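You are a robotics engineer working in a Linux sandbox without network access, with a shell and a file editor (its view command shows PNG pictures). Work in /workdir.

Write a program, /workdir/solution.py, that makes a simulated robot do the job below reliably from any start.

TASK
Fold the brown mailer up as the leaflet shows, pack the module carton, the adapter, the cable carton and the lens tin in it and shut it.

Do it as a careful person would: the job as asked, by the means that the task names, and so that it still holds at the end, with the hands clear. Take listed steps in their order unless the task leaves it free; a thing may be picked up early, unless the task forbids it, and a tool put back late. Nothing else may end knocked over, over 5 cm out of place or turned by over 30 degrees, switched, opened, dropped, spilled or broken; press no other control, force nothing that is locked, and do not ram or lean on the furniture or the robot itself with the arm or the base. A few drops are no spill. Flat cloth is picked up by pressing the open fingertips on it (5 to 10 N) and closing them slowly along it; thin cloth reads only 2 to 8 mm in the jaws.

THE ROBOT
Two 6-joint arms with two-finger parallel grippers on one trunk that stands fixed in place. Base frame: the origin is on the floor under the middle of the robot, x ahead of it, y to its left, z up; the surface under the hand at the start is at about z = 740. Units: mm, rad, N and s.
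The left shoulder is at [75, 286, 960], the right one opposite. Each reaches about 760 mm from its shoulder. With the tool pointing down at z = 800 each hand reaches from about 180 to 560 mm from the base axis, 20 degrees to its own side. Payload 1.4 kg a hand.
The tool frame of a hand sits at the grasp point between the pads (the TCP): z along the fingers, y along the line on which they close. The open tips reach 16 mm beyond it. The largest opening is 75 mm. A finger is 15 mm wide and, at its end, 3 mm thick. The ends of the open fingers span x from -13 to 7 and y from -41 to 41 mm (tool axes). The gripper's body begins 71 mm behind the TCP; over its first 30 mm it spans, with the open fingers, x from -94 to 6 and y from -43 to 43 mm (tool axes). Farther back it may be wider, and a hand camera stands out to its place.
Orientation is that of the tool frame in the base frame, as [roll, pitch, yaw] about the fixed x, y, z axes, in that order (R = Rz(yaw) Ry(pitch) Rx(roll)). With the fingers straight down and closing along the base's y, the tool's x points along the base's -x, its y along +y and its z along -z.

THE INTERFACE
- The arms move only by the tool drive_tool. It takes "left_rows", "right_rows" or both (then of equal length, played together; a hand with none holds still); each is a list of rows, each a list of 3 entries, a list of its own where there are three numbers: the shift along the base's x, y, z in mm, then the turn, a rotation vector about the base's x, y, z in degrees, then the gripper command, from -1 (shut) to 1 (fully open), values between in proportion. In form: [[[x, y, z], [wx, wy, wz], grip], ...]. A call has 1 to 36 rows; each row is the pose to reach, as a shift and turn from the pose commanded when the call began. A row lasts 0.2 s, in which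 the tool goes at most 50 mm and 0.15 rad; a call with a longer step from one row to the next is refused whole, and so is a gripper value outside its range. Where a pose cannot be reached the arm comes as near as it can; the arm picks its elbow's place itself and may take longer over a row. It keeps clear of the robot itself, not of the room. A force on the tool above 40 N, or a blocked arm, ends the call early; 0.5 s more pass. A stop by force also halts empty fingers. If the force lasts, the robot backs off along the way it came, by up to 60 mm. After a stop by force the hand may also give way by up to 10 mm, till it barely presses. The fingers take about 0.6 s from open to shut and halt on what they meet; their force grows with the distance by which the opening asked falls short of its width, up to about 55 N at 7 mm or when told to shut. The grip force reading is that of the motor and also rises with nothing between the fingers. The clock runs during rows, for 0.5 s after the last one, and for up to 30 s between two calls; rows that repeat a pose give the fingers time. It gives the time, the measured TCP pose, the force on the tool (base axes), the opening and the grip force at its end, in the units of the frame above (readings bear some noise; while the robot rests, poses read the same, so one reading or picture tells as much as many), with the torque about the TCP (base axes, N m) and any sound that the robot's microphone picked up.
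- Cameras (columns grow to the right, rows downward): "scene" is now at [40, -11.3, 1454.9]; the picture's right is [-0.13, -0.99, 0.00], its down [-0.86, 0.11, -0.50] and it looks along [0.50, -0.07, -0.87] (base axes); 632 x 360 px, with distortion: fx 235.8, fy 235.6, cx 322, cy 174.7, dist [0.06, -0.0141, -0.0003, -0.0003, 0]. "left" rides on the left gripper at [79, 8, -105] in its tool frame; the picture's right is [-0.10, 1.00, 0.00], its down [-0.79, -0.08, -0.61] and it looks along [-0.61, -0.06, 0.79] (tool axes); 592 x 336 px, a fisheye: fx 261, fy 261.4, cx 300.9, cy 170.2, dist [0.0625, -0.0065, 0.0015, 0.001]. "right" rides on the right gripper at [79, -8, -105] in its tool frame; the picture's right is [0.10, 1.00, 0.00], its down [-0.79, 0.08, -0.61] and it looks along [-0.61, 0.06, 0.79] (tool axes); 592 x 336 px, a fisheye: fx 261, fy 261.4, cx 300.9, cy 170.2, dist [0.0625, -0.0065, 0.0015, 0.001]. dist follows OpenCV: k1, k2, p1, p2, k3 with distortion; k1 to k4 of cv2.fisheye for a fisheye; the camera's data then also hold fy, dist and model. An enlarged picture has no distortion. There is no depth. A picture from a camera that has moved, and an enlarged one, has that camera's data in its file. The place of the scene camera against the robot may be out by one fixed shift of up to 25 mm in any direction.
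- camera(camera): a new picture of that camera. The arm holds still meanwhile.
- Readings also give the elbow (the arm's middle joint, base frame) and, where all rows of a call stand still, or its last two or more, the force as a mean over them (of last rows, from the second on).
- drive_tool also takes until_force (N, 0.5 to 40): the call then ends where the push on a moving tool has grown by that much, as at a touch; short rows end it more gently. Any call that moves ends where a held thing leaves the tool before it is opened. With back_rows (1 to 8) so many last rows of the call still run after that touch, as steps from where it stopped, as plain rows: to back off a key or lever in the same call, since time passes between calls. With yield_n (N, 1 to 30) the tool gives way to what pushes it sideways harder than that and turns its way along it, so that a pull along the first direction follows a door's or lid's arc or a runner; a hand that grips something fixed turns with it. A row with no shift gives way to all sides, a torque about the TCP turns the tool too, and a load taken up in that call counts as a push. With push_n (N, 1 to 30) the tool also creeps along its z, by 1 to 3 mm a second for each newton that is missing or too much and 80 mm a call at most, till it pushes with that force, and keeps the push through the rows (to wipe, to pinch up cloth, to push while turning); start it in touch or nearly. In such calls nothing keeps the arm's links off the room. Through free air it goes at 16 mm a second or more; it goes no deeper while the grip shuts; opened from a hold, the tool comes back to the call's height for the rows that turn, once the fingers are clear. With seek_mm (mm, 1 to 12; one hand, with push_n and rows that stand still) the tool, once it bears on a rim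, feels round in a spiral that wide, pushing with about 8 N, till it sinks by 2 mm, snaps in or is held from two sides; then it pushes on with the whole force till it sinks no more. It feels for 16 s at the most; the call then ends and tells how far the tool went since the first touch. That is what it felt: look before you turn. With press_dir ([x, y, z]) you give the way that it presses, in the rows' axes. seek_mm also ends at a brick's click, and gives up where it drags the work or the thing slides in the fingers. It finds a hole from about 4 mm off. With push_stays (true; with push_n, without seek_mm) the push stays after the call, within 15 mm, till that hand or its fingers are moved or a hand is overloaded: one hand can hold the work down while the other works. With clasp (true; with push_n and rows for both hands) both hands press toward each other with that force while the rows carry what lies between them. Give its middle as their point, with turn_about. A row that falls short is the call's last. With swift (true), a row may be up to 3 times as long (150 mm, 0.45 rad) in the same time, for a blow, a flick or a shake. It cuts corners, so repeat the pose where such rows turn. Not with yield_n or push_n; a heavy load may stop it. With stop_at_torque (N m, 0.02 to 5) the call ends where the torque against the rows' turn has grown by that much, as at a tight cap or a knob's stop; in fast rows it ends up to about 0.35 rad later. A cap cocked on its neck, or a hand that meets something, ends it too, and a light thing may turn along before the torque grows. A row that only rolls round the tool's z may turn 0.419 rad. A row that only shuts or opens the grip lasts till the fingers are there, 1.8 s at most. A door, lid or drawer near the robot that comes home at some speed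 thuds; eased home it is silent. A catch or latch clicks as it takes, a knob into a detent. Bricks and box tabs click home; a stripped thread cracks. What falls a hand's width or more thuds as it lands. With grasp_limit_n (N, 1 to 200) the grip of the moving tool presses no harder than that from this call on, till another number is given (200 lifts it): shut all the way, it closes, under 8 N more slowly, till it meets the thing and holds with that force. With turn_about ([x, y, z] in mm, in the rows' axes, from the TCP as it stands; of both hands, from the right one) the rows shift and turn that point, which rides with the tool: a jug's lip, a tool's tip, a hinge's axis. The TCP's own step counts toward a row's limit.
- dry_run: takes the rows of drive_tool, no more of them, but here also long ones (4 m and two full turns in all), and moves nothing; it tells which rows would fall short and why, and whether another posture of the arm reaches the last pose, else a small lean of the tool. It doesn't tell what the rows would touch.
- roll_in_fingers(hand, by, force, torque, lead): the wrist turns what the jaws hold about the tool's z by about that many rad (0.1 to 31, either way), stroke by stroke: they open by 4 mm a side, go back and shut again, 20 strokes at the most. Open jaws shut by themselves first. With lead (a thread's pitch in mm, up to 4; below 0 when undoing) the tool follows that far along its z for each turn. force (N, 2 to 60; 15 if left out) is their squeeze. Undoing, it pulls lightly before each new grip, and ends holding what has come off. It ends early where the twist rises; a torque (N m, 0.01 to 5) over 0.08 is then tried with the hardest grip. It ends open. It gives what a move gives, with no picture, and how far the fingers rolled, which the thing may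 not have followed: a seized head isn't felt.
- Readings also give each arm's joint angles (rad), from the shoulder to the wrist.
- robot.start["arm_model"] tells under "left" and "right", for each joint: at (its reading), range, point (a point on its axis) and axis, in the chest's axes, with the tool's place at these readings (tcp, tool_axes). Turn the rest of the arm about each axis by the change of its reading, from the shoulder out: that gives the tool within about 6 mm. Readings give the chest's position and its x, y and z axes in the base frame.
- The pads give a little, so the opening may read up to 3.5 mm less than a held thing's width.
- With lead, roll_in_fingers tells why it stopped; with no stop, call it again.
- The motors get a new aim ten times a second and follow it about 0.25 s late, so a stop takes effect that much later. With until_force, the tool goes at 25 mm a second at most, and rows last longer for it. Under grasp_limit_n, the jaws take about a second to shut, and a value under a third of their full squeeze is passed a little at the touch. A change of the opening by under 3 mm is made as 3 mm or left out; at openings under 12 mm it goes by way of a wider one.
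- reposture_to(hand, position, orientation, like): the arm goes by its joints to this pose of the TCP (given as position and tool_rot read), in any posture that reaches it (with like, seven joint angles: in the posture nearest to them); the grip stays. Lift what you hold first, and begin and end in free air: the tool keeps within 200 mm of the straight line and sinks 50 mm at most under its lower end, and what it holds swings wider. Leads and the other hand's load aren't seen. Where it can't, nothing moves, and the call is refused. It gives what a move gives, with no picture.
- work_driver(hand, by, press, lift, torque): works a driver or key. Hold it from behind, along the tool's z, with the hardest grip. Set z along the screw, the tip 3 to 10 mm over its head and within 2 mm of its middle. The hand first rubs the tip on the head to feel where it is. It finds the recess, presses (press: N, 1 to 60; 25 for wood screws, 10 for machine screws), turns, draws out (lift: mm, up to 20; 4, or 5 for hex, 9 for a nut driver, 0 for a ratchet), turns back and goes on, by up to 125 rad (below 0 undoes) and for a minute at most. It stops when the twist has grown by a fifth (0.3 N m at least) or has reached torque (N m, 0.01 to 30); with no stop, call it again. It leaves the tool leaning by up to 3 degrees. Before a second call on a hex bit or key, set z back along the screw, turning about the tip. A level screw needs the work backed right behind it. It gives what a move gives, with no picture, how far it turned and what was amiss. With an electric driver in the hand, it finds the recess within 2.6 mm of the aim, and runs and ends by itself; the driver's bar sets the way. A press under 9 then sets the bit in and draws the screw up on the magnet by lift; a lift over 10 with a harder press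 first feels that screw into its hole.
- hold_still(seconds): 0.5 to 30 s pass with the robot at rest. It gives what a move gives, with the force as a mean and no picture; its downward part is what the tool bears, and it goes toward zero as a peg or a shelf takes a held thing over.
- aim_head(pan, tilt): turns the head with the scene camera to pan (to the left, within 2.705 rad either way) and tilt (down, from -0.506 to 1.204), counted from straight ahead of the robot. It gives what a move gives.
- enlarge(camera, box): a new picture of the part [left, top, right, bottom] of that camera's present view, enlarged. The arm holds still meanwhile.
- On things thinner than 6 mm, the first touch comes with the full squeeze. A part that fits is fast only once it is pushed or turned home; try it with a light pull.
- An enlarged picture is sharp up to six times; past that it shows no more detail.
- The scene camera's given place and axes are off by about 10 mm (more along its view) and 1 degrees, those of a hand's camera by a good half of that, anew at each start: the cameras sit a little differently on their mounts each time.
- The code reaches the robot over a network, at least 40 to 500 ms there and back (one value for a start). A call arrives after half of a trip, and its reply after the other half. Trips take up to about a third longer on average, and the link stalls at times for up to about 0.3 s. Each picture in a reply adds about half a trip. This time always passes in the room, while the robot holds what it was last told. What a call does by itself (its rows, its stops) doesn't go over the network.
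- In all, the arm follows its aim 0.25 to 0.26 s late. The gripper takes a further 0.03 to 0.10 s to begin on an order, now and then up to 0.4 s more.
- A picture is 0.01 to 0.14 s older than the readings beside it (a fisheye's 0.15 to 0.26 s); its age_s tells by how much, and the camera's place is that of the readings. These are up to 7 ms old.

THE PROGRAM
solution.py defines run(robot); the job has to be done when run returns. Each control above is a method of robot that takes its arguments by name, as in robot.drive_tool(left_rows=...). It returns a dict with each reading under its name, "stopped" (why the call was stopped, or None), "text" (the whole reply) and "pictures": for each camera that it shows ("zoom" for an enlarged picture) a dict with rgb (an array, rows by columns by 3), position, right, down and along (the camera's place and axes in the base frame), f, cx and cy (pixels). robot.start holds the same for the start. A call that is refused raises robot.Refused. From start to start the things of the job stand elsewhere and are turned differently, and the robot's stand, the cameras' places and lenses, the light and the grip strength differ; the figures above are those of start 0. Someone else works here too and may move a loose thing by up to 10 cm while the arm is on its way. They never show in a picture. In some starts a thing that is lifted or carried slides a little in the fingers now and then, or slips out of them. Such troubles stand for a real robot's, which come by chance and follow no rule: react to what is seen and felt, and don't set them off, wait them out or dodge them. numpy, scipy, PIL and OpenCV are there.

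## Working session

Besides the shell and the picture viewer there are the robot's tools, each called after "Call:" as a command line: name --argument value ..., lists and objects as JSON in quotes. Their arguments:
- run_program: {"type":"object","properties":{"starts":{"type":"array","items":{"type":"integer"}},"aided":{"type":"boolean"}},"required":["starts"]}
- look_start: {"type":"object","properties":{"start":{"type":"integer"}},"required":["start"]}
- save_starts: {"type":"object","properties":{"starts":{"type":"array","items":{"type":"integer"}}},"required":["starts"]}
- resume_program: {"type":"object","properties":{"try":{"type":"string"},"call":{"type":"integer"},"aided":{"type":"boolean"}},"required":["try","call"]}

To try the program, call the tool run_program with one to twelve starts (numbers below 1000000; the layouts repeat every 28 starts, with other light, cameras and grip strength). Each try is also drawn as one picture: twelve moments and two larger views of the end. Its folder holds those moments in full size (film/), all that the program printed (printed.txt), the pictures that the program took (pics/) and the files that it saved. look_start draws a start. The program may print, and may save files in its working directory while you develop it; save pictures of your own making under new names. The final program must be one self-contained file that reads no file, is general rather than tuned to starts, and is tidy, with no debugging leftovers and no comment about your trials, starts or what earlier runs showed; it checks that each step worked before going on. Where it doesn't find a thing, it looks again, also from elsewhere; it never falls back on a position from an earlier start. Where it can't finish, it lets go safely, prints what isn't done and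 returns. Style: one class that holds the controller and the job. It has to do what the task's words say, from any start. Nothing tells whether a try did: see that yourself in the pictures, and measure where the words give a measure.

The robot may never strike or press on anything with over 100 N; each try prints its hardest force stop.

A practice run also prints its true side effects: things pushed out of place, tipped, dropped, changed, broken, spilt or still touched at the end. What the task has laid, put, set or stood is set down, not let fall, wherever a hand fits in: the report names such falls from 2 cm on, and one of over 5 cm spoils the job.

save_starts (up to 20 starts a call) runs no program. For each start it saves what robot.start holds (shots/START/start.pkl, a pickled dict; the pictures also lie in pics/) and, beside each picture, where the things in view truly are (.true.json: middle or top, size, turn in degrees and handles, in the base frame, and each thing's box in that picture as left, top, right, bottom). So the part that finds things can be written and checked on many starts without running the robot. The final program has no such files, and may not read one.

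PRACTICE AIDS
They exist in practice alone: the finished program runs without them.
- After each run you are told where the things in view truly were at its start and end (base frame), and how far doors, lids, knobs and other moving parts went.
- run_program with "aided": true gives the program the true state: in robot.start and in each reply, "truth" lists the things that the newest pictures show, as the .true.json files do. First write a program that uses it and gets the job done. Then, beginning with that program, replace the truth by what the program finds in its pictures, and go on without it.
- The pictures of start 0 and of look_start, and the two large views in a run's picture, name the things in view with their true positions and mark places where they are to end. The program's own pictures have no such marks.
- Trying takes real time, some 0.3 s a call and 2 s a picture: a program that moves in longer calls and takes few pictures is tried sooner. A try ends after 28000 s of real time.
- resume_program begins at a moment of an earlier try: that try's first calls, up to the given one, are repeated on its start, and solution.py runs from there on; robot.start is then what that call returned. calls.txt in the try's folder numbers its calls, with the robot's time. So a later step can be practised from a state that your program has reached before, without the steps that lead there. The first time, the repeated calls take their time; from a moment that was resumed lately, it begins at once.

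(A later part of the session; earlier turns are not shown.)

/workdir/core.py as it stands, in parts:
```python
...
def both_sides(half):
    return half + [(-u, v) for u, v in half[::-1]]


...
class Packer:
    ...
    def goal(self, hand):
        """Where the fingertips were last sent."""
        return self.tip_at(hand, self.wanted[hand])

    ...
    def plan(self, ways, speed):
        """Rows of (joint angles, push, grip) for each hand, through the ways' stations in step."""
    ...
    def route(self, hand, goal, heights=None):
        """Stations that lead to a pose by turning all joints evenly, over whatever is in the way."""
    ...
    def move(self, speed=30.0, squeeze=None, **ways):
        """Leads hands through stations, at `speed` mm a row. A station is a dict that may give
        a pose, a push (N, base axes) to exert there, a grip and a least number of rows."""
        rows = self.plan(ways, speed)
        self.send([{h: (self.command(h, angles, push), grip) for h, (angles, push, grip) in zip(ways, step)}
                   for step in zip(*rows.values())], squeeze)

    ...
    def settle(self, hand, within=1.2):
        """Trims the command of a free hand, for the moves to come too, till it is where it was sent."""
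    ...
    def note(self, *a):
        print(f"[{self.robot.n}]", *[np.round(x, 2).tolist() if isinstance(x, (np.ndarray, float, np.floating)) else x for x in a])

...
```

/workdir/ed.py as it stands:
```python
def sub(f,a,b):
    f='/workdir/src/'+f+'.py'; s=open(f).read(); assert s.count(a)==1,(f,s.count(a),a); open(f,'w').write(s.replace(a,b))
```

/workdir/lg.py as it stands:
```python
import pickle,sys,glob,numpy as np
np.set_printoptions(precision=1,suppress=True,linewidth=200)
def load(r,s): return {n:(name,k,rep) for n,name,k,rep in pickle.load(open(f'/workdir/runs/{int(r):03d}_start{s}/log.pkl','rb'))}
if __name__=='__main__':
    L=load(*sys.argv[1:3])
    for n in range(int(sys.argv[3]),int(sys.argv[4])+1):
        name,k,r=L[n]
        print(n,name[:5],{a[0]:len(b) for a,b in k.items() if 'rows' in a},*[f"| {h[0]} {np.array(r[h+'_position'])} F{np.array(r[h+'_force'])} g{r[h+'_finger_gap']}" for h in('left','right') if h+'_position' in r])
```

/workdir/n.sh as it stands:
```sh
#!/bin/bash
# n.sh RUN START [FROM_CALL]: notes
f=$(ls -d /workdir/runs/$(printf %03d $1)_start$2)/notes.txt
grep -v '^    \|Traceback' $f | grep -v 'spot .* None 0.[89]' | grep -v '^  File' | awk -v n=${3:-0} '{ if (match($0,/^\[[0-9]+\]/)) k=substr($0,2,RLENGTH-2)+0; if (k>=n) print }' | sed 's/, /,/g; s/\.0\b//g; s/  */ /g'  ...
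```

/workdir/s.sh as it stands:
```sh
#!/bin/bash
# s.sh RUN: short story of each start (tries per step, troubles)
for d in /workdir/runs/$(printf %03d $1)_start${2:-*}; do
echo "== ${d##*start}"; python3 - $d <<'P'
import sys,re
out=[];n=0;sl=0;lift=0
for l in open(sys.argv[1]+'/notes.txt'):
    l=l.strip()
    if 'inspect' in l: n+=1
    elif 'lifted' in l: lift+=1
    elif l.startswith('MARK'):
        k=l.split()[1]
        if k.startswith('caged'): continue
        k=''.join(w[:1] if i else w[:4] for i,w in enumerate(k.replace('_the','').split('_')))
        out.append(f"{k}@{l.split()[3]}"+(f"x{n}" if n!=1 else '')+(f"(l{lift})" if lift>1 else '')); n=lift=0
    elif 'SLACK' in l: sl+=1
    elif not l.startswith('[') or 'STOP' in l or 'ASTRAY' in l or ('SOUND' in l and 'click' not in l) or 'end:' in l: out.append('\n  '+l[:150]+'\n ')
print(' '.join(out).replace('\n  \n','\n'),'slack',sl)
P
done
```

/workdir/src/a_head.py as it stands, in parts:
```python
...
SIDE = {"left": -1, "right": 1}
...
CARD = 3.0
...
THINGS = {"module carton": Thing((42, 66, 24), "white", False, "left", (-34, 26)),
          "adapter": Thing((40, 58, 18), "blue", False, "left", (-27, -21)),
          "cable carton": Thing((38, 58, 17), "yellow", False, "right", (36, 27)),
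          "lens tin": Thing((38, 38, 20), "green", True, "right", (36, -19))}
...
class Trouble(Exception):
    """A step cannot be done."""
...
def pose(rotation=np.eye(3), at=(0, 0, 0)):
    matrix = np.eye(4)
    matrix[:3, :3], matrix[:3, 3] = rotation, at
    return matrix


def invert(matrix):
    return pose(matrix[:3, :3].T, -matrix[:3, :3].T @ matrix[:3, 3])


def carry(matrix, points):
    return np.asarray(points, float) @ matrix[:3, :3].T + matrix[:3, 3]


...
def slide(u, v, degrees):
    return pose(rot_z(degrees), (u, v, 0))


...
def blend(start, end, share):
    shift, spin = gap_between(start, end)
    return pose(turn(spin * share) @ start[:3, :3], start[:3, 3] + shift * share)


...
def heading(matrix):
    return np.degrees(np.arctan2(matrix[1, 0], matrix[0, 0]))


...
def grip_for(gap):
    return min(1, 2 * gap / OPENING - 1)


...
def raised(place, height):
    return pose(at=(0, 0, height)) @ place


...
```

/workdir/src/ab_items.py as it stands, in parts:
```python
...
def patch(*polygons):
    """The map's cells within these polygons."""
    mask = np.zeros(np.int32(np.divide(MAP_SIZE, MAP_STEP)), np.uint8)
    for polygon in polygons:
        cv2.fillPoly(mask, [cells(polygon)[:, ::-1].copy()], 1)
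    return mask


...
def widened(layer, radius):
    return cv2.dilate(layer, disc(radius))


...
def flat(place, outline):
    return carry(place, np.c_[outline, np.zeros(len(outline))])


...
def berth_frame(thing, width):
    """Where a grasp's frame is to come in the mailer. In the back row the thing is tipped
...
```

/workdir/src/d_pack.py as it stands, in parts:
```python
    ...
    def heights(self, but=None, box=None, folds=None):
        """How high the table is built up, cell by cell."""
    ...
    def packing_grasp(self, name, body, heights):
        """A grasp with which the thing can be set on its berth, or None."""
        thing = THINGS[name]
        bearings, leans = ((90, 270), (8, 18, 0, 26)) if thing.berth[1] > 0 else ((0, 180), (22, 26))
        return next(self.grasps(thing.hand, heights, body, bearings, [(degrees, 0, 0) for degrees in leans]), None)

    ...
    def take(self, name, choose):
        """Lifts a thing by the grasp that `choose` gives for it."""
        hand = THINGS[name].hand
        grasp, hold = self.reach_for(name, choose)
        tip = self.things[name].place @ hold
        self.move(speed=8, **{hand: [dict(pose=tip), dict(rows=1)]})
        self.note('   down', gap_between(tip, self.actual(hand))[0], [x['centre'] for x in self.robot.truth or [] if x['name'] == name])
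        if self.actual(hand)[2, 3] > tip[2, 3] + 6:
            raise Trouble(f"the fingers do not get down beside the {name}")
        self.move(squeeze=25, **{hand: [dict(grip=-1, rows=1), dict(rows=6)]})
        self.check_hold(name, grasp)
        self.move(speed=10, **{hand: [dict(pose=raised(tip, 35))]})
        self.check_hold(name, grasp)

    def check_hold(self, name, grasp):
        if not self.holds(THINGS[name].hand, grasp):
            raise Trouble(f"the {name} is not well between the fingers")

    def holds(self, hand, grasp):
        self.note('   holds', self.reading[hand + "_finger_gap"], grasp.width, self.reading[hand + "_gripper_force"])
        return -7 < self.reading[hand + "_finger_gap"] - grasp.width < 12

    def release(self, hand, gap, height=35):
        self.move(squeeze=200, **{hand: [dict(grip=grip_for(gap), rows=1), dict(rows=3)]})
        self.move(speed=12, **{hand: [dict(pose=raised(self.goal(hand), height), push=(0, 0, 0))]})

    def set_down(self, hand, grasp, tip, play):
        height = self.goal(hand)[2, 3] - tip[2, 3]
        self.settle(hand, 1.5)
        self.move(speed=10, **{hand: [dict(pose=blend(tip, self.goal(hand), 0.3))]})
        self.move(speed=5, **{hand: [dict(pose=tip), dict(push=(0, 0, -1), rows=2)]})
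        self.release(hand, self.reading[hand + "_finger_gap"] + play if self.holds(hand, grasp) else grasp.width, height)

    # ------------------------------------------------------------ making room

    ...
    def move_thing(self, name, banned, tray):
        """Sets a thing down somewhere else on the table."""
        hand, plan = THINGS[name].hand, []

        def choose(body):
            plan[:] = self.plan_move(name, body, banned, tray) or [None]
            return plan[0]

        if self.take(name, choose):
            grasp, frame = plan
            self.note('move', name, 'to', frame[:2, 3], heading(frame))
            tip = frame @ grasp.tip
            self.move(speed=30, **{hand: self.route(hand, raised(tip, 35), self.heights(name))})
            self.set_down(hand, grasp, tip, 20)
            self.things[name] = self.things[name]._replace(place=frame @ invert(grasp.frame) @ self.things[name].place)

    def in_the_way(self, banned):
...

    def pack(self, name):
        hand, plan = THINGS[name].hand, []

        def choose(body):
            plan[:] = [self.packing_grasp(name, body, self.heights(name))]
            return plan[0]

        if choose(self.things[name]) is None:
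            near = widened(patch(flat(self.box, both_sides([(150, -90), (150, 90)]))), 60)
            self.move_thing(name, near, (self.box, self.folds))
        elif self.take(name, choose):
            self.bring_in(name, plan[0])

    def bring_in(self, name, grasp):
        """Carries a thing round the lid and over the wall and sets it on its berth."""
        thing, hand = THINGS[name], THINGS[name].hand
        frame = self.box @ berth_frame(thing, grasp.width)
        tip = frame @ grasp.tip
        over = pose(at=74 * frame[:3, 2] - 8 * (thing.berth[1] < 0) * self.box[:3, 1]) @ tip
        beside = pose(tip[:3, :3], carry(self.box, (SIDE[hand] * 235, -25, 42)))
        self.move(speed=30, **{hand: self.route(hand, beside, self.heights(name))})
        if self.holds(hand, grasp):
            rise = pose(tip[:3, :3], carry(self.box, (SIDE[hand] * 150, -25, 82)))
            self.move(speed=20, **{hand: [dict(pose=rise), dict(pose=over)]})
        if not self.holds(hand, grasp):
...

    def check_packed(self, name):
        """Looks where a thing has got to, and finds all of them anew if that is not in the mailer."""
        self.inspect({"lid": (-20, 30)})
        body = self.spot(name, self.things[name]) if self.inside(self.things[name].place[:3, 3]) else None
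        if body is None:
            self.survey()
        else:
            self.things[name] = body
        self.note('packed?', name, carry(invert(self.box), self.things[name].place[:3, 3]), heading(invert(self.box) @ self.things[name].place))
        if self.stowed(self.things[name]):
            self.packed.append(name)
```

```bash
cd /workdir && python3 - <<'P'
from ed import sub
sub('d_pack','''        self.move(speed=10, **{hand: [dict(pose=raised(tip, 35))]})
        self.check_hold(name, grasp)

''','''        self.move(speed=10, **{hand: [dict(pose=raised(tip, 35))]})
        self.check_hold(name, grasp)
        return grasp

''')
sub('d_pack','''        if self.take(name, choose):
            grasp, frame = plan
            self.note('move', name, 'to', frame[:2, 3], heading(frame))
            tip = frame @ grasp.tip
            self.move(speed=30, **{hand: self.route(hand, raised(tip, 35), self.heights(name))})
            self.set_down(hand, grasp, tip, 20)
            self.things[name] = self.things[name]._replace(place=frame @ invert(grasp.frame) @ self.things[name].place)
''','''        grasp, frame = self.take(name, choose), plan[1]
        self.note('move', name, 'to', frame[:2, 3], heading(frame))
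        tip = frame @ grasp.tip
        self.move(speed=30, **{hand: self.route(hand, raised(tip, 35), self.heights(name))})
        self.set_down(name, grasp, tip, 20)
        self.things[name] = self.things[name]._replace(place=frame @ invert(grasp.frame) @ self.things[name].place)
''')
s=open('src/d_pack.py').read()
a=s.index('    def pack(self, name):'); b=s.index('    def check_packed')
s=s[:a]+'''    def pack(self, name):
        def choose(body):
            return self.packing_grasp(name, body, self.heights(name))

        if choose(self.things[name]) is None:
            near = widened(patch(flat(self.box, both_sides([(150, -90), (150, 90)]))), 60)
            self.move_thing(name, near, (self.box, self.folds))
        else:
            self.bring_in(name, self.take(name, choose))

    def bring_in(self, name, grasp):
        """Carries a thing round the lid and over the wall and sets it on its berth."""
        thing, hand = THINGS[name], THINGS[name].hand
        frame = self.box @ berth_frame(thing, grasp.width)
        tip = frame @ grasp.tip
        over = pose(at=74 * frame[:3, 2] - 8 * (thing.berth[1] < 0) * self.box[:3, 1]) @ tip
        beside, rise = (pose(tip[:3, :3], carry(self.box, (SIDE[hand] * u, -25, w))) for u, w in [(235, 42), (150, 82)])
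        self.move(speed=30, **{hand: self.route(hand, beside, self.heights(name))})
        self.check_hold(name, grasp)
        self.move(speed=20, **{hand: [dict(pose=rise), dict(pose=over)]})
        self.set_down(name, grasp, tip, 13)
        self.things[name] = self.things[name]._replace(place=self.box @ raised(slide(*thing.berth, 90), CARD / 2))

'''+s[b:]
a=s.index('    def check_hold'); b=s.index('    # ------------------------------------------------------------ making room')
s=s[:a]+'''    def check_hold(self, name, grasp):
        gap = self.reading[THINGS[name].hand + "_finger_gap"]
        self.note('   holds', gap, grasp.width)
        if not -7 < gap - grasp.width < 12:
            raise Trouble(f"the {name} is not well between the fingers")

    def set_down(self, name, grasp, tip, play):
        """Lowers a thing till it bears, opens the fingers by some play and lifts them off."""
        hand = THINGS[name].hand
        height = self.goal(hand)[2, 3] - tip[2, 3]
        self.settle(hand, 1.5)
        self.check_hold(name, grasp)
        self.move(speed=10, **{hand: [dict(pose=blend(tip, self.goal(hand), 0.3))]})
        self.move(speed=5, **{hand: [dict(pose=tip), dict(push=(0, 0, -1), rows=2)]})
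        gap = max(self.reading[hand + "_finger_gap"], grasp.width - 3) + play
        self.move(squeeze=200, **{hand: [dict(grip=grip_for(gap), rows=1), dict(rows=3)]})
        self.move(speed=12, **{hand: [dict(pose=raised(tip, height), push=(0, 0, 0))]})

'''+s[b:]
open('src/d_pack.py','w').write(s)
P
grep -n "self.release\|self.holds" src/*.py; cat src/c_fold.py
```

```text
    # ------------------------------------------------------------ working on the mailer

    def at(self, rotation, point, part=(0, 0, 0), push=None, **more):
        """A station in the mailer's frame that brings a part of the hand to a point."""
        if push is not None:
            more["push"] = self.box[:3, :3] @ push
        return dict(pose=self.box @ pose(rotation, np.subtract(point, rotation @ part)), **more)

    def on_arc(self, rotation, crease, degrees, radius, part=(0, 0, 0), inward=0, onward=0, **more):
        """A station on a panel's outer face, pushing toward the crease and on round it."""
        along, normal = swung(crease, degrees)
        return self.at(rotation, crease.origin + radius * along - CARD / 2 * normal, part,
                       onward * normal - inward * along, **more)

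    def where(self, hand, part=(0, 0, 0)):
        return carry(invert(self.box) @ self.actual(hand), part)

    def fold_felt(self, hand, crease, part=(0, 0, 0)):
        """How far a panel is folded whose outer face the hand bears on."""
        arm = self.where(hand, part) - crease.origin
        out, up = arm @ crease.out, arm @ crease.up
        return (np.degrees(np.arctan2(up, out) + CARD / 2 / np.hypot(up, out)) + 90) % 360 - 90

    def go(self, hand, speed, *stations):
        self.move(speed=speed, **{hand: stations})

    def come(self, hand, first, *more):
        """Brings a free hand to a station over all that is in the way, and then through further ones."""
        way = self.route(hand, first["pose"], self.heights())
        self.go(hand, 35, *[{**first, **station, "rows": 1} for station in way], *more)

    def wait(self, seconds):
        self.reading = self.robot.hold_still(seconds=seconds)

    def hold(self, hand, rotation, point, force=14, top=0.0):
        """Presses the card to the table, or a thing of that height to the card."""
        point = np.array([*point, 3.5 + top])
        self.go(hand, 30, self.at(rotation, point + 45 * UP, grip=-1), self.at(rotation, point + 10 * UP))
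        self.go(hand, 6, self.at(rotation, point), dict(push=-force * UP))
        if abs(self.where(hand)[2] - top) > 9:
            raise Trouble(f"the {hand} hand does not rest on the mailer")

    def hold_floor(self, hand):
        s, rotation = SIDE[hand], tilt(hand, 20, 27)
        self.come(hand, self.at(rotation, (s * 70, -30, 120), grip=-1), self.at(rotation, (s * 22, -5, 70)))
        self.hold(hand, rotation, (s * 22, -5))

    def hold_wall(self, hand):
        """Sets the slightly open fingers astride a side wall and presses it down. Gives the station to leave by."""
        s, rotation, grip = SIDE[hand], tilt(hand, 55, 3), grip_for(11)
        upper = pad_tip(rotation, grip, UP)
        away = self.at(rotation, (s * 150, -15, 105), grip=grip)
        self.come(hand, away, self.at(rotation, (s * 106, -8, 64), upper))
        self.settle(hand, 2)
        self.go(hand, 4, self.at(rotation, (s * 92, -8, 64), upper))
        self.go(hand, 4, self.at(rotation, (s * 92, -8, 59), upper, (0, 0, -3)))
        self.go(hand, 6, dict(push=self.box[:3, :3] @ (-2 * s, 0, -14)))
        if self.where(hand, upper)[2] < 50:
            raise Trouble(f"the {hand} hand has missed the wall")
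        return away

    def hold_load(self, hand):
        """Presses on a packed thing in the front row. Gives the station to leave by."""
        body, rotation = self.things["adapter" if hand == "left" else "lens tin"], tilt(hand, 9, 26)
        u, v, _ = carry(invert(self.box), body.place[:3, 3]) + (0, 6, 0)
        away = self.at(rotation, (u, -50, 125), grip=-1)
        self.come(hand, away)
        self.hold(hand, rotation, (u, min(v, -18)), top=body.size[2])
        return away

    def let_go(self, hand, height=75):
        self.go(hand, 10, dict(push=(0, 0, 0)), dict(pose=raised(self.goal(hand), height)))

    def step_aside(self, hand):
        self.go(hand, 30, self.at(tilt(hand, 30, 15), (SIDE[hand] * 190, -20, 110), push=(0, 0, 0)))

    def pinch(self, hand, *stations):
        self.go(hand, 8, *stations, dict(rows=2))
        if not 0.8 < self.reading[hand + "_finger_gap"] < 7:
            raise Trouble(f"the {hand} hand has missed the card")

    def lift_edge(self, hand, rotation, part, crease, radius, force, lifting):
        """Sets a finger on the table beside a flat panel, pushes it against the panel's edge
        and lifts that by friction, through the given stations."""
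        def reach():
            arm = self.where(hand, part) - crease.origin
            return np.hypot(arm @ crease.out, arm @ crease.up)

        out = np.array(crease.out, float)
        edge = crease.origin + radius * out - UP
        for more in (0, 1, -1):
            beside = edge + 11 * out
            self.go(hand, 30, self.at(rotation, beside + 45 * UP, part, (0, 0, 0)), self.at(rotation, beside + 10 * UP, part))
            self.settle(hand, 2.5)
            self.go(hand, 4, self.at(rotation, beside, part, -(3 + more) * UP), self.at(rotation, edge, part, -2 * out - 2.5 * UP),
                    self.at(rotation, edge, part, -(force + more) * out - 1.5 * UP))
            before = reach()
            self.tell('edge', [hand])
            self.go(hand, 6, *lifting)
            self.tell(f'lifted {radius:.0f} {before:.1f} {reach():.1f}', [])
            if reach() > min(before, radius) - 8:
                return
        raise Trouble(f"the card slips off the {hand} hand")

    def press_fold(self, hand, crease, degrees, part=(0, 0, 0)):
        """Bears on a panel until it is folded that far, and gives the crease time to set."""
        normal = self.box[:3, :3] @ swung(crease, degrees)[1]
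        for _ in range(5):
            short = degrees - self.fold_felt(hand, crease, part)
            if short < 3 or self.push[hand] @ normal > 12:
                break
            self.go(hand, 3, dict(push=self.push[hand] + normal * min(0.16 * short, 2.5)))
        self.wait(6)
        self.tell(f'pressed {self.fold_felt(hand, crease, part):.0f} {self.push[hand] @ normal:.1f}', [])

    # ------------------------------------------------------------ the front and back walls

    def crease_front_wall(self):
        """Tips the floor up about the back crease, takes the front wall by its faces and keeps
        it upright while the floor comes down again. Ends with the fingers astride the wall."""
        hinge, facing = Crease(np.array([68, 56.5, 0]), (0, -1, 0), UP), (1, 0, 0)
        holding, rotation, grip = lean(40, -100, (-1, 0, 0)), lean(7, 0, facing), grip_for(66)
        part = pad_tip(rotation, grip, (0, -1, 0))
        self.come("left", self.at(holding, (-60, 80, 90), grip=-1))
        self.hold("left", holding, (-50, 90), 18)
        self.come("right", self.at(rotation, (68, -130, 70), part, grip=grip))

        def tipped(degrees, radius, inward, onward):
            leaning = lean(np.interp(degrees, (24, 47, 70, 90), (7, 20, 20, 0)), 0, facing)
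            opening = grip_for(np.interp(degrees, (35, 60), (66, 38)))
            return self.on_arc(leaning, hinge, degrees, radius, pad_tip(leaning, opening, (0, -1, 0)),
                               inward, onward, grip=opening)

        def astride(floor, wall, **more):
            point = hinge.origin + 113 * swung(hinge, floor)[0] + 33 * swung(hinge, wall)[0]
            return self.at(lean(90 - wall, 0, facing), point, **more)

        self.lift_edge("right", rotation, part, hinge, 170.3, 6, [tipped(3, 170, 6, 0.5), tipped(12, 170, 6, 1), tipped(24, 169, 5.5, 1.5)])
        self.go("right", 9, tipped(35, 168, 4, 1.5), tipped(47, 166, 2.5, 1.2))
        self.tell('47', [])
        self.go("right", 9, tipped(60, 160, 0.8, 1.2), tipped(78, 146, 0.5, 1.2))
        self.tell('up', ['right'])
        self.folds["back wall"] = 35
        self.pinch("right", astride(77, 81, grip=-1, rows=5))
        self.wait(3)
        self.go("right", 10, astride(55, 70, push=(0, 0, 0)))
        self.let_go("left", 25)
        self.go("left", 30, self.at(lean(40, -90, (-1, 0, 0)), (-205, 88, 60)))
        self.go("right", 10, astride(30, 76, push=-UP), astride(12, 83))
        self.go("right", 8, astride(0, 90, push=-3 * UP))
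        self.folds["front wall"] = 45
        self.tell('upright', ['right'])

    def raise_front_wall(self):
        front, holding = Crease(np.array([68, -56.5, 0]), (0, -1, 0), UP), lean(38, -85)
        rotation = lean(10, 0, (1, 0, 0))
        part = pad_tip(rotation, 0, (0, -1, 0))
        fresh = self.folds["front wall"] < 35
        if fresh:
            self.crease_front_wall()
            self.go("left", 30, self.at(holding, (-205, 12, 85)))
        else:
            self.come("left", self.at(holding, (-205, 12, 85), grip=-1))
        self.go("left", 30, self.at(holding, (-60, 12, 80)))
        self.hold("left", holding, (-50, 12))
        if fresh:
            self.go("right", 8, self.on_arc(rotation, front, 88, 36, part, 0, 1, grip=0, rows=4))
        else:
            start = self.folds["front wall"]
            self.come("right", self.at(rotation, (68, -70 - 57 * np.cos(np.radians(start)), 85), part, grip=0))
            self.go("right", 8, self.at(rotation, (68, -70 - 57 * np.cos(np.radians(start)), 32), part),
                    self.on_arc(rotation, front, max(start, 75), 45, part, 0, 1.5))
        self.go("right", 5, *[self.on_arc(rotation, front, degrees, 44, part, 0, force)
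                              for degrees, force in [(90, 2.5), (105, 3), (125, 4), (150, 5)]])
        self.press_fold("right", front, 152, part)
        self.go("right", 8, *[self.on_arc(rotation, front, degrees, radius, part)
                              for degrees, radius in [(125, 46), (100, 48), (70, 55), (65, 85)]])
        self.folds["front wall"] = 85
        self.let_go("left")

    def raise_back_wall(self):
        """Hooks a finger under the lid, which stands off the table by now, and swings it over."""
        def hooked(degrees, radius, u, slope, bearing, force=0.0):
            return self.on_arc(lean(slope, bearing), Crease(np.array([u, 56.5, 0]), (0, 1, 0), UP),
                               degrees, radius, onward=force)

        self.come("left", self.at(lean(45, -80), (-125, -15, 75), grip=-1))
        self.hold("left", lean(45, -80), (-125, -15))
        start = self.folds["back wall"]
        swing = [(25, 190, 56, 58, 62), (42, 188, 56, 58, 68, 0.3), (60, 184, 56, 58, 78, 0.7),
                 (85, 182, 56, 55, 90, 1.2), (108, 175, 50, 45, 90, 1.5)]
        swing = swing[max(0, sum(station[0] < start - 6 for station in swing) - 1):]
        degrees, radius, _, slope, bearing = swing[0][:5]
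        self.come("right", dict(hooked(degrees + 5, radius, 185, slope, bearing), grip=-1))
        self.go("right", 12, hooked(degrees, radius, 110, slope, bearing), hooked(*swing[0][:5]))
        self.tell('hook', ['right'])
        self.go("right", 10, *[hooked(*station) for station in swing[1:]])
        self.go("right", 10, hooked(118, 110, 20, 35, 90, 2.5), hooked(135, 100, 10, 35, 90, 3),
                hooked(146, 75, 10, 35, 90, 4.5), hooked(150, 46, 10, 35, 90, 7))
        self.press_fold("right", Crease(np.array([10, 56.5, 0]), (0, 1, 0), UP), 150)
        self.go("right", 10, hooked(125, 50, 10, 35, 90), hooked(100, 60, 20, 35, 90), hooked(70, 70, 40, 35, 90),
                self.at(lean(35, 80), (190, 100, 70)))
        self.folds["back wall"] = 85
        self.let_go("left")

    # ------------------------------------------------------------ the ears

    def fold_ears(self, hand):
        s, back, front = SIDE[hand], f"{hand} back ear", f"{hand} front ear"
        self.hold_floor(OTHER[hand])

        def behind(ear, degrees, radius, off, rotation, force):
            along, normal = swung(ear, degrees)
            return self.at(rotation, ear.origin + radius * along - off * normal, push=force * normal)

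        if self.folds[back] < 68:
            ear = Crease(np.array([s * 95, 56.5, 11]), (s, 0, 0), (0, -1, 0))
            self.come(hand, self.at(tilt(hand, 48, 5), (s * 190, 80, 70), grip=-1),
                      self.at(tilt(hand, 48, 0), (s * 175, 92, 25)), self.at(tilt(hand, 48, 0), (s * 136, 90, 12)))
            self.go(hand, 9, *[behind(ear, degrees, radius, off, tilt(hand, *angles), force)
                               for degrees, radius, off, angles, force in [
                (-10, 41, 6.5, (48, 0, 0), 0.8), (20, 41, 6.5, (48, 0, 0), 0.8), (55, 40, 5.5, (46, 12, 0), 0.8),
                (90, 39, 4.5, (45, 28, 0), 0.8), (120, 39, 5.5, (35, 38, 20), 0.8), (143, 39, 6.5, (25, 42, 20), 1.5),
                (154, 39, 6.5, (22, 42, 20), 1.5)]])
            self.wait(3)
            self.go(hand, 15, self.at(tilt(hand, 30, 35, 10), (s * 72, 2, 25), push=(0, 0, 0)),
                    self.at(tilt(hand, 30, 30, 10), (s * 85, -10, 75)))
            self.folds[back] = 82
            self.tell('back ear', [])
        if self.folds[front] < 68:
            ear = Crease(np.array([s * 95, -56.5, 11]), (s, 0, 0), (0, 1, 0))
            self.come(hand, self.at(tilt(hand, 40, 20, 90), (s * 140, -88, 80), grip=-1),
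                      self.at(tilt(hand, 44, 20, 90), (s * 136, -86, 12)))
            self.go(hand, 9, *[behind(ear, degrees, radius, off, tilt(hand, 45, ahead, 90), 0.8)
                               for degrees, radius, off, ahead in [(-10, 41, 4.5, 20), (20, 41, 4.5, 20), (55, 40, 5.5, 15),
                                                                   (90, 39, 5.5, 8), (120, 39, 5.5, 2), (150, 39, 5.5, 0)]])
            self.wait(3)
            self.go(hand, 12, self.at(tilt(hand, 35, 5, 90), (s * 70, -14, 35), push=(0, 0, 0)),
                    self.at(tilt(hand, 35, 10, 90), (s * 85, -14, 85)))
            self.folds[front] = 82
            self.tell('front ear', [])
        self.step_aside(hand)
        self.let_go(OTHER[hand])

    def square_walls(self, hand):
        """Pushes the front and back walls upright; the ears, standing on the floor, keep them so."""
        s, rotation = SIDE[hand], tilt(hand, 25, 10, 90)
        self.come(hand, self.at(rotation, (s * 75, -88, 85), grip=-1), self.at(rotation, (s * 70, -82, 42)))
        self.go(hand, 6, self.at(rotation, (s * 70, -60, 42), push=(0, 1.5, 0)))
        self.go(hand, 12, self.at(rotation, (s * 70, -80, 42), push=(0, 0, 0)), self.at(rotation, (s * 100, -80, 90)))
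        rotation = lean(40, s * 90)
        self.go(hand, 30, self.at(tilt(hand, 35, 10, 30), (s * 190, 0, 80)), self.at(rotation, (s * 180, 100, 45)),
                self.at(rotation, (s * 80, 95, 42)))
        self.go(hand, 6, self.at(rotation, (s * 70, 66, 42), push=(0, -1.5, 0)))
        self.go(hand, 12, self.at(rotation, (s * 80, 92, 42), push=(0, 0, 0)))
        self.go(hand, 30, self.at(rotation, (s * 190, 95, 50)))
        self.tell('squared', [])

    # ------------------------------------------------------------ the rolled side walls

    def crease_inner_wall(self, hand):
        """Pushes on the inner wall's edge and swings it up about the wall's top."""
        s, radius = SIDE[hand], 64.5
        out, plumb = np.array([s, 0, 0]), tilt(hand, -1, -2, -2)
        crease = Crease(np.array([s * 156.2, -30, 0]), out, UP)

        def on_edge(degrees, share=1.0):
            along, normal = swung(crease, degrees)
            push = 1.8 * min(1, 0.15 + degrees / 45) * normal - np.interp(degrees, (20, 50), (7, 5.5)) * along
            point = crease.origin + radius * along + 3 * np.cos(np.radians(min(degrees, 90))) * out
            return self.at(tilt(hand, -1, -2, np.interp(degrees, (50, 100), (-2, -62))), point, push=share * push)

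        self.come(hand, self.at(plumb, (s * 240, -30, 75), grip=-1))
        self.lift_edge(hand, plumb, (0, 0, 0), crease, radius + 3, 8, list(map(on_edge, (12, 25, 38, 50))))
        self.go(hand, 7, *map(on_edge, (63, 76, 89, 102, 115, 128)))
        self.wait(3)
        self.go(hand, 10, on_edge(110, 0.8), on_edge(93, 0.6), on_edge(75, 0.3))
        self.go(hand, 12, self.at(plumb, crease.origin + (radius + 25) * swung(crease, 75)[0], push=(0, 0, 0)))
        self.folds[f"{hand} wall top"], self.folds[f"{hand} inner wall"] = 68, 0
        self.tell('creased', [])

    def crease_outer_wall(self, hand):
        """Takes the raised inner wall by its faces and lifts the outer wall with it."""
        s = SIDE[hand]
        crease = Crease(np.array([s * 98.2, -26, 0]), (s, 0, 0), UP)
        outer = self.folds[f"{hand} outer wall"]
        inner = outer + self.folds[f"{hand} wall top"] + self.folds[f"{hand} inner wall"]

        def on_wall(outer, inner, distance, ahead=20, **more):
            point = crease.origin + 58 * swung(crease, outer)[0] + distance * swung(crease, inner)[0]
            return self.at(tilt(hand, 90 - inner, ahead), point, **more)

        self.go(hand, 12, on_wall(outer, inner, 80, 18, grip=0.2), on_wall(outer, inner, 38, 18))
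        self.pinch(hand, dict(grip=-1, rows=4))
        self.go(hand, 8, *[on_wall(outer, inner, 38, push=1.5 * swung(crease, outer)[1])
                           for outer, inner in [(15, 78), (40, 88), (72, 98)]])
        self.wait(2)
        self.go(hand, 12, on_wall(45, 95, 40, push=(0, 0, 0)), dict(grip=0.3, rows=3),
                self.at(tilt(hand, 10, 20), (s * 140, -26, 122)))
        self.folds[f"{hand} outer wall"] = 38
        self.tell('carried', [])

    def astride_wall(self, hand, u, w, inward, gap, across=0.0, down=0.0):
        s, rotation, grip = SIDE[hand], tilt(hand, inward, 18), grip_for(gap)
        return self.at(rotation, (s * u, -26, w), pad_tip(rotation, grip, (s, 0, 0)), (-s * across, 0, -down),
                       grip=grip, rows=3)

    def cage_wall(self, hand):
        """One finger pushes the outer wall up while the other rolls the inner wall down."""
        self.go(hand, 20, self.astride_wall(hand, 215, 95, 35, 48), self.astride_wall(hand, 200, 38, 44, 48))
        for station in [(160, 36, 44, 48, 0.7, 0), (125, 39, 44, 48, 1.2, 0), (102, 47, 40, 48, 1.4, 0),
                        (101.5, 35, 30, 48, 1.2, 1), (101, 26, 12, 40, 1, 1.5), (101, 14, 3, 38, 0.5, 2.5),
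                        (101, 5, -2, 36, 0, 3), (101, 4, -3, 27, 0, 1.5), (101, 4, -3, 19, 0, 1)]:
            self.go(hand, 6, self.astride_wall(hand, *station), dict(rows=1))
        self.tell('caged', [hand])
        self.mark('caged_' + hand)

    def lock_wall(self, hand):
        """Squeezes the inner wall's foot over its slots till the tabs click in."""
        s = SIDE[hand]
        self.go(hand, 6, self.astride_wall(hand, 102, 4, -6, 13, 0, 1), dict(rows=1))
        self.tell(f'cage {self.reading[hand + "_finger_gap"]} {self.reading[hand + "_gripper_force"]}', [hand])
        self.move(speed=6, squeeze=16, **{hand: [self.astride_wall(hand, 100.5, 2.5, -9, 8, 0, 4), dict(rows=4)]})
        self.tell(f'squeeze {self.reading[hand + "_finger_gap"]} {self.reading[hand + "_gripper_force"]}', [hand])
        self.move(speed=12, squeeze=200, **{hand: [dict(grip=grip_for(23), rows=3), self.astride_wall(hand, 106, 6, -2, 23),
                                                   self.astride_wall(hand, 106, 80, 0, 23)]})
        rotation = tilt(hand, 5, 15)
        self.go(hand, 12, self.at(rotation, (s * 93, -10, 80), grip=-1))
        self.go(hand, 5, self.at(rotation, (s * 93, -10, 60)), dict(push=-10 * UP))
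        self.tell('seat', [hand])
        self.let_go(hand, 45)
        self.folds.update({f"{hand} {name}": 90 for name in ("outer wall", "wall top", "inner wall", "front ear", "back ear")})

    def roll_wall(self, hand):
        self.hold_floor(OTHER[hand])
        outer = self.folds[f"{hand} outer wall"]
        inner = self.folds[f"{hand} wall top"] + self.folds[f"{hand} inner wall"]
        if not self.locked:
            self.square_walls(hand)
        if outer < 25 and inner < 45:
            self.crease_inner_wall(hand)
        else:
            self.come(hand, self.at(tilt(hand, 22, 18), (SIDE[hand] * 190, -26, 130), grip=0.2))
        if outer < 25:
            self.crease_outer_wall(hand)
        clicks = self.clicks
        self.cage_wall(hand)
        self.lock_wall(hand)
        if self.clicks > clicks:
            self.locked.add(hand)
            self.folds.update({"front wall": 89, "back wall": 89})
        self.step_aside(hand)
        self.let_go(OTHER[hand])

    # ------------------------------------------------------------ the lid

    def fold_wing(self, hand):
        """Hooks the wing's edge with the side of a finger, whose tip then lays the wing on the lid."""
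        def behind(degrees, radius, up_finger, angles, force):
            rotation, hinge = tilt(hand, *angles), 56 - 55 * np.sin(np.radians(self.folds["lid"]))
            crease = Crease(np.array([s * 87.3, hinge, 112 + 0.5 * up_finger]), (s, 0, 0), (0, -1, 0))
            part = tip_corner(rotation, swung(crease, degrees)[1]) * (1, 1 + up_finger / 22, 1) - up_finger * UP
            return self.on_arc(rotation, crease, degrees, radius, part, 0, force)

        s, holder = SIDE[hand], OTHER[hand]
        away = self.hold_wall(holder) if self.folded(45, f"{holder} wing") else self.hold_load(holder)
        self.come(hand, self.at(tilt(hand, 50, 15), (s * 200, 30, 120), grip=-1), self.at(tilt(hand, 55, 15), (s * 165, 85, 114)))
        self.go(hand, 12, behind(-22, 52, 22, (55, 15, 0), 0))
        self.go(hand, 7, *[behind(*station) for station in [
            (0, 48, 22, (55, 18, 0), 1.5), (20, 48, 22, (55, 30, 5), 2.5), (45, 48, 19, (50, 45, 20), 2.5),
            (68, 48, 15, (47, 54, 40), 2.5), (95, 36, 0, (47, 54, 40), 2.5), (125, 37, 0, (47, 54, 40), 2.5),
            (150, 38, 0, (47, 54, 40), 2.5), (172, 38, 0, (45, 58, 50), 3.5), (180, 38, 0, (45, 58, 50), 4.5)]])
        self.wait(3)
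        self.go(hand, 12, self.at(tilt(hand, 40, 45, 30), (s * 64, 0, 108), push=(0, 0, 0)),
                self.at(tilt(hand, 40, 30, 10), (s * 110, -25, 115)))
        self.folds[f"{hand} wing"] = 95
        self.step_aside(hand)
        self.let_go(holder, 50)
        self.go(holder, 25, away)

    def fold_tuck(self):
        """Takes the tuck flap by its faces and bends it forward."""
        def on_tuck(ahead, lid, tuck, distance, **more):
            return self.at(tilt("right", 0, ahead, 90), on_lid(lid, tuck, distance)[0] + (28, 0, 0), **more)

        lid, tuck = self.folds["lid"], self.folds["tuck"]
        self.come("right", self.at(tilt("right", 10, 45, 60), (60, -30, 200), grip=0.8), on_tuck(30 + tuck, lid, tuck, 64))
        self.go("right", 12, on_tuck(25 + tuck, lid, tuck, 14))
        self.pinch("right", on_tuck(25 + tuck, 0, 25 + tuck, 12, grip=-1, rows=5))
        self.go("right", 10, on_tuck(55, -3, 58, 12), on_tuck(85, -6, 91, 12))
        self.wait(3)
        self.go("right", 10, on_tuck(50, 4, 46, 12))
        self.go("right", 12, dict(grip=-0.3, rows=3), on_tuck(50, 4, 46, 70))
        self.folds.update(lid=7, tuck=43)
        self.go("right", 30, self.at(tilt("right", 10, 45, 60), (140, -60, 200)))

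    def on_lid_top(self, lid, slope, gap, back=0.0, down=0.0):
        """A station with the right hand's far finger on the lid and its near one before the tuck flap."""
        rotation, grip = tilt("right", 0, slope, 90), grip_for(gap)
        return self.at(rotation, on_lid(lid, 0, -46, 1.5)[0] + (10, 0, 0), pad_tip(rotation, grip, (0, 1, 0)),
                       (0, back, -down), grip=grip, rows=4)

    def lid_felt(self):
        far = pad_tip(tilt("right", 0, 0, 90), self.grip["right"], (0, 1, 0))
        return self.fold_felt("right", Crease(np.array([0, 57.5, 58.2]), UP, (0, -1, 0)), far)

    def swing_lid(self):
        """The near finger keeps the tuck flap bent in while the far one brings the lid down,
        till the flap is behind the front wall."""
        def on_tuck(lid, tuck, distance, slope, gap, onward=0.0, along_push=0.0, outside=1.5):
            point, along, normal = on_lid(lid, tuck, distance, outside)
            rotation, grip = tilt("right", 0, slope, 90), grip_for(gap)
            part = pad_tip(rotation, grip, (0, -1, 0)) * (1 + 3 / gap * (lid + tuck < 90 + slope))
            return self.at(rotation, point + (10, 0, 0), part, onward * normal + along_push * along, grip=grip)

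        def bear(degrees, slope, gap, back, down):
            borne = np.clip((degrees - lid - 8) / 28, 0, 1)
            self.go("right", 5, self.on_lid_top(degrees, slope, gap, back + 1.5 * (1 - borne), down * borne))

        lid, tuck = self.folds["lid"], self.folds["tuck"]
        slope = np.interp(lid, (7, 40), (25, 15))
        self.come("right", on_tuck(lid, tuck, 60, slope + 5, 66, outside=45))
        self.go("right", 15, on_tuck(lid, tuck, 41, slope, 66, outside=12))
        self.settle("right", 1.5)
        self.go("right", 7, on_tuck(lid, tuck, 41, slope, 66, 0.3))
        for station in [(12, 65, 41, 22, 66, 1.8, -0.3), (25, 80, 41, 20, 66, 2.6, -0.3), (40, 88, 41, 15, 62, 2.7)]:
            if station[0] > lid or station[0] == 40:
                self.go("right", 7, on_tuck(max(min(lid, 48), station[0]), *station[1:]))
        self.tell('near', ['right'])
        for station in [(48, 7, 53, 2, 1.5), (55, 14, 50, 1.5, 2.5), (62, 21, 47, 1.5, 3.5), (68, 21, 47, 1.2, 4.5)]:
            bear(*station)
            if self.lid_felt() < station[0] - 14:
                raise Trouble("the lid catches")
            self.settle("right", 2.5)
            self.tell(f'both {self.lid_felt():.0f}', ['right'])
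        for force in (5, 6.5, 8):
            if self.lid_felt() < 69:
                bear(72, 17, 47, 0.8, force)
        self.tell(f'entered {self.lid_felt():.0f}', ['right'])
        if self.lid_felt() < 67:
            raise Trouble("the lid catches")

    def press_lid(self):
        """Lifts the near finger over the front wall and presses the lid home with the far one."""
        self.go("right", 5, self.on_lid_top(73, 3, 52, 0, 5))
        self.tell(f'raised {self.lid_felt():.0f}', ['right'])
        self.go("right", 5, self.on_lid_top(80, -4, 56, -0.5, 6), self.on_lid_top(90, -8, 56, 0, 9))
        self.wait(5)
        self.tell(f'pressed {self.lid_felt():.0f}', ['right'])
        self.folds.update(lid=min(90, self.lid_felt()), tuck=90)
        self.let_go("right", 60)

    def inspect_lid(self):
        """From above a half open lid looks like a shut one, so a hand looks from the side as well."""
        self.inspect({"lid": (-20, 95), "tuck": (0, 110)})
        if not self.folded(30, "lid"):
            return self.inspect_wings()
        self.come("right", self.at(tilt("right", 42, 10), (250, -45, 130), grip=1), dict(rows=2))
        self.folds.update(lid_from_aside(self.look("right"), self.box, self.folds))
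        self.note('side view', self.folds["lid"], self.folds["tuck"])
        self.park()

    def inspect_wings(self):
        self.inspect({"lid": (-20, 35), "left wing": (0, 125), "right wing": (0, 125)})

    def fold_wings(self):
        for hand in HANDS * 2:
            self.attempt(f"folding the {hand} wing", lambda: self.fold_wing(hand), self.inspect_wings,
                         lambda: self.folded(89, f"{hand} wing"))

    def shut_lid(self):
        self.fold_wings()
        self.hold_wall("left")
        if not self.folded(30, "tuck"):
            self.fold_tuck()
            self.inspect({"lid": (-20, 40), "tuck": (0, 90)})
        if not self.folded(30, "tuck"):
            raise Trouble("the tuck flap has sprung back")
        if self.folded(60, "lid") and self.folded(80, "tuck"):
            self.come("right", self.on_lid_top(40, 3, 52))
        else:
            self.swing_lid()
        self.press_lid()
        self.let_go("left", 40)
```

```bash
cd /workdir && W=200 ./n.sh 77 17 470 | head -50; python3 lg.py 77 17 505 524 | cut -c1-150; ./s.sh 77 18; W=150 ./n.sh 77 18 360 | grep -v holds | head -30
```

```text
[485] inspect 808 [364.23,-8.47] -88.5 L=5/1 K=45/48
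[493] near: K=96 L=36 lW=98 rW=100 box[364,0,741] -87 t0 | r at[11,-12,127] err[1,5,1] F[4,-4,2]
[498] both 42: K=116 | r at[10,-10,102] err[0,6,4] F[3,-2,4]
[503] both 48: L=42 | r at[10,-14,96] err[0,4,6] F[0,-3,14]
[508] both 56: L=52 | r at[11,-16,86] err[1,4,5] F[-1,-5,20]
[513] both 59: L=55 | r at[12,-16,83] err[1,7,7] F[1,-7,24]
[514] entered 74: L=72 box[365,0,741] -87 t0 | r at[10,-26,71] err[0,-1,-1] F[1,-1,10]
[515] SLACK ['left']
[515] raised 68: K=102 L=70 box[368,-2,741] -87 t0 | r at[5,-24,81] err[-5,5,4] F[-2,0,0]
[517] pressed 71: | r at[1,-19,79] err[-9,15,15] F[1,-4,4]
[520] ASTRAY right [-36.37,-12.96,-40.18]
[523] inspect 1082 [366.53,-11.15] -88 L=92/65 K=83/102
[525] side view 63 100
[533] raised 76: K=96 L=83 box[368,-3,741] -87 t0 | r at[8,-24,72] err[-2,5,-5] F[0,2,2]
[535] pressed 93: K=88 L=91 | r at[9,-30,60] err[-1,3,-3] F[1,-3,7]
[540] inspect 1071 [366.57,-12.15] -87.89 L=98/91 K=109/88
[542] side view 90 100
MARK shutting_the_lid call 543 clock 1153.2
The mailer is folded,packed and shut.
[545] end: rI=97 rT=82 rW=100
505 drive {'r': 2} | l [343.1 103.1 796.7] F[ 0.   2.3 13.8] g12.0 | r [346.9 -24.6 837.1] F[-5.5 -3.5 13.5] g53.2
506 drive {'r': 2} | l [343.1 103.  796.7] F[-0.2  1.5 15.5] g12.0 | r [348.  -24.5 836. ] F[-3.9  1.1 16.2] g53.2
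507 drive {'r': 2} | l [343.2 103.  796.6] F[ 0.  2. 14.] g12.0 | r [348.  -24.7 835.5] F[-5.3  0.8 18.1] g53.2
508 drive {'r': 2} | l [343.2 103.  796.6] F[ 1.   2.2 15. ] g12.0 | r [348.6 -24.7 835. ] F[-4.6  1.1 20.2] g53.2
509 drive {'r': 4} | l [343.3 103.  796.6] F[-0.4  3.1 14.1] g12.0 | r [347.9 -24.8 832.6] F[-4.9 -2.  20.7] g53.2
510 drive {'r': 2} | l [343.3 103.1 796.6] F[-0.2  2.7 14. ] g12.0 | r [347.9 -24.9 832.6] F[-4.5 -3.8 20.9] g53.2
511 drive {'r': 2} | l [343.3 103.  796.6] F[ 0.   2.6 14.1] g12.0 | r [347.8 -25.2 832.2] F[-5.4 -1.1 23.4] g53.2
512 drive {'r': 2} | l [343.6 103.2 796.8] F[ 0.2  2.9 14.2] g12.0 | r [347.5 -25.6 832. ] F[-4.5 -1.  23.5] g53.2
513 drive {'r': 2} | l [343.6 103.2 796.8] F[ 0.8  2.  15. ] g12.0 | r [347.7 -25.9 831.6] F[-7.2 -0.8 24.5] g53.2
514 drive {'r': 4} | l [343.4 103.  796.9] F[-0.6  0.9 14.5] g12.0 | r [339.5 -25.1 822.7] F[-0.5 -0.7 10.1] g44.4
515 drive {'r': 5} | l [344.8 101.6 800.7] F[-1.4 -0.2  0.9] g11.2 | r [343.6 -19.2 835.9] F[-0.4  1.5  0.3] g50.0
516 drive {'l': 9, 'r': 9} | l [344.  101.6 797.1] F[-1.1  3.1 12.2] g12.0 | r [349.1 -14.6 835.7] F[-8.4 -6.4  5.5] g56.0
517 hold_ {} | l [344.  101.6 797.1] F[ 0.2  2.7 14.4] g12.0 | r [349.3 -14.6 835.9] F[-3.8 -1.   4. ] g56.0
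518 drive {'r': 8} | l [343.9 101.6 797.1] F[-0.9  1.6 13.2] g12.0 | r [359.6 -10.6 910.9] F[-0.4 -0.4 -1.2] g56.0
519 drive {'l': 7} | l [350.4 101.5 842.2] F[-0.7 -0.3 -2.3] g11.2 | r [359.8 -10.5 910.8] F[-1.  -0.8 -0.5] g56.0
520 drive {'l': 15, 'r': 15} | l [242.  416.3 977.7] F[ 0.7 -0.6 -0.5] g11.2 | r [ 293.9 -372.9 1014.5] F[5.6 0.4 3.5] g56.0
521 repos {} | l [242.2 416.1 977.7] F[-0.3 -0.3 -0.8] g11.2 | r [ 257.2 -384.   974.6] F[ 4.  -1.4  2.3] g56.0
522 camer {}
523 enlar {}
524 drive {'r': 10} | l [242.  416.5 977.7] F[ 0.2 -1.   0.1] g11.2 | r [ 336.4 -262.   889.2] F[-1.7  1.8 -0.2] g75.2
== 18
read@131x4 raisfw@164 raisbw@177 foldre@193 foldle@209 rolllw@255 rollrw@297 packmc@327 packa@345 packcc@367 packlt@419x4 foldlw@433 foldrw@451 shutl@494x2 
  The mailer is folded, packed and shut.
  [496] end: lI=88 lO=90 lT=92 lW=98 rI=91 rO=90 rT=88 rW=99
  slack 0
[366] inspect 903 [377.51,-7.02] -88.18 L=3/2
[367] packed? cable carton [38.82,23.14,1.5] 90.52
MARK packing_the_cable_carton call 367 clock 773.1
[369] spot lens tin right 0.77 [410,-327.33] 12
[390] inspect 881 [377.55,-7.01] -88.17 L=3/2
[391] spot lens tin None 0.63 [339.66,-47.6] -12
[395] spot lens tin None 0.63 [340.67,-49.67] 12
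[396] spot lens tin None 0.63 [340.67,-50] 12
[401] spot lens tin None 0.62 [341,-49] -12
[401] packed? lens tin [40.8,-37.87,-1.5] 76.17
[403] spot lens tin right 0.52 [354,-48] -4
[406] inspect 881 [377.58,-7.01] -88.15 L=3/2
[407] spot lens tin None 0.63 [340.67,-45.67] -20
[407] packed? lens tin [37.45,-38.14,-1.5] 68.15
[409] spot lens tin right 0.49 [354.33,-40.67] -16
[412] inspect 881 [377.61,-7.01] -88.13 L=3/2
[413] spot lens tin None 0.63 [340.67,-47.67] 4
[413] packed? lens tin [39.44,-38.25,-1.5] 92.13
[415] spot lens tin right 0.53 [354.33,-49] 4
[418] inspect 877 [377.38,-7.02] -88.12 L=2/2
[419] packed? lens tin [39.22,-23.68,-1.5] 68.12
MARK packing_the_lens_tin call 419 clock 857.7
[433] inspect 847 [377.41,-7.02] -88.23 L=2/1 lW=103/98 rW=-0/-1
MARK folding_the_left_wing call 433 clock 894.5
[451] inspect 816 [378.44,-7.99] -88.22 L=-0/-2 lW=103/98 rW=97/99
MARK folding_the_right_wing call 451 clock 936.1
[467] inspect 737 [377.67,-8.74] -88.05 L=5/2 K=44/47
[475] near: K=93 L=36 lW=98 rW=99 box[377,-8,741] -88 t0 | r at[11,-13,126] err[1,3,0] F[1,-1,4]
[478] both 47: K=113 L=43 | r at[10,-13,99] err[0,2,0] F[0,-3,2]
[479] both 54: K=116 L=50 | r at[11,-16,90] err[1,2,0] F[-1,0,4]
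```

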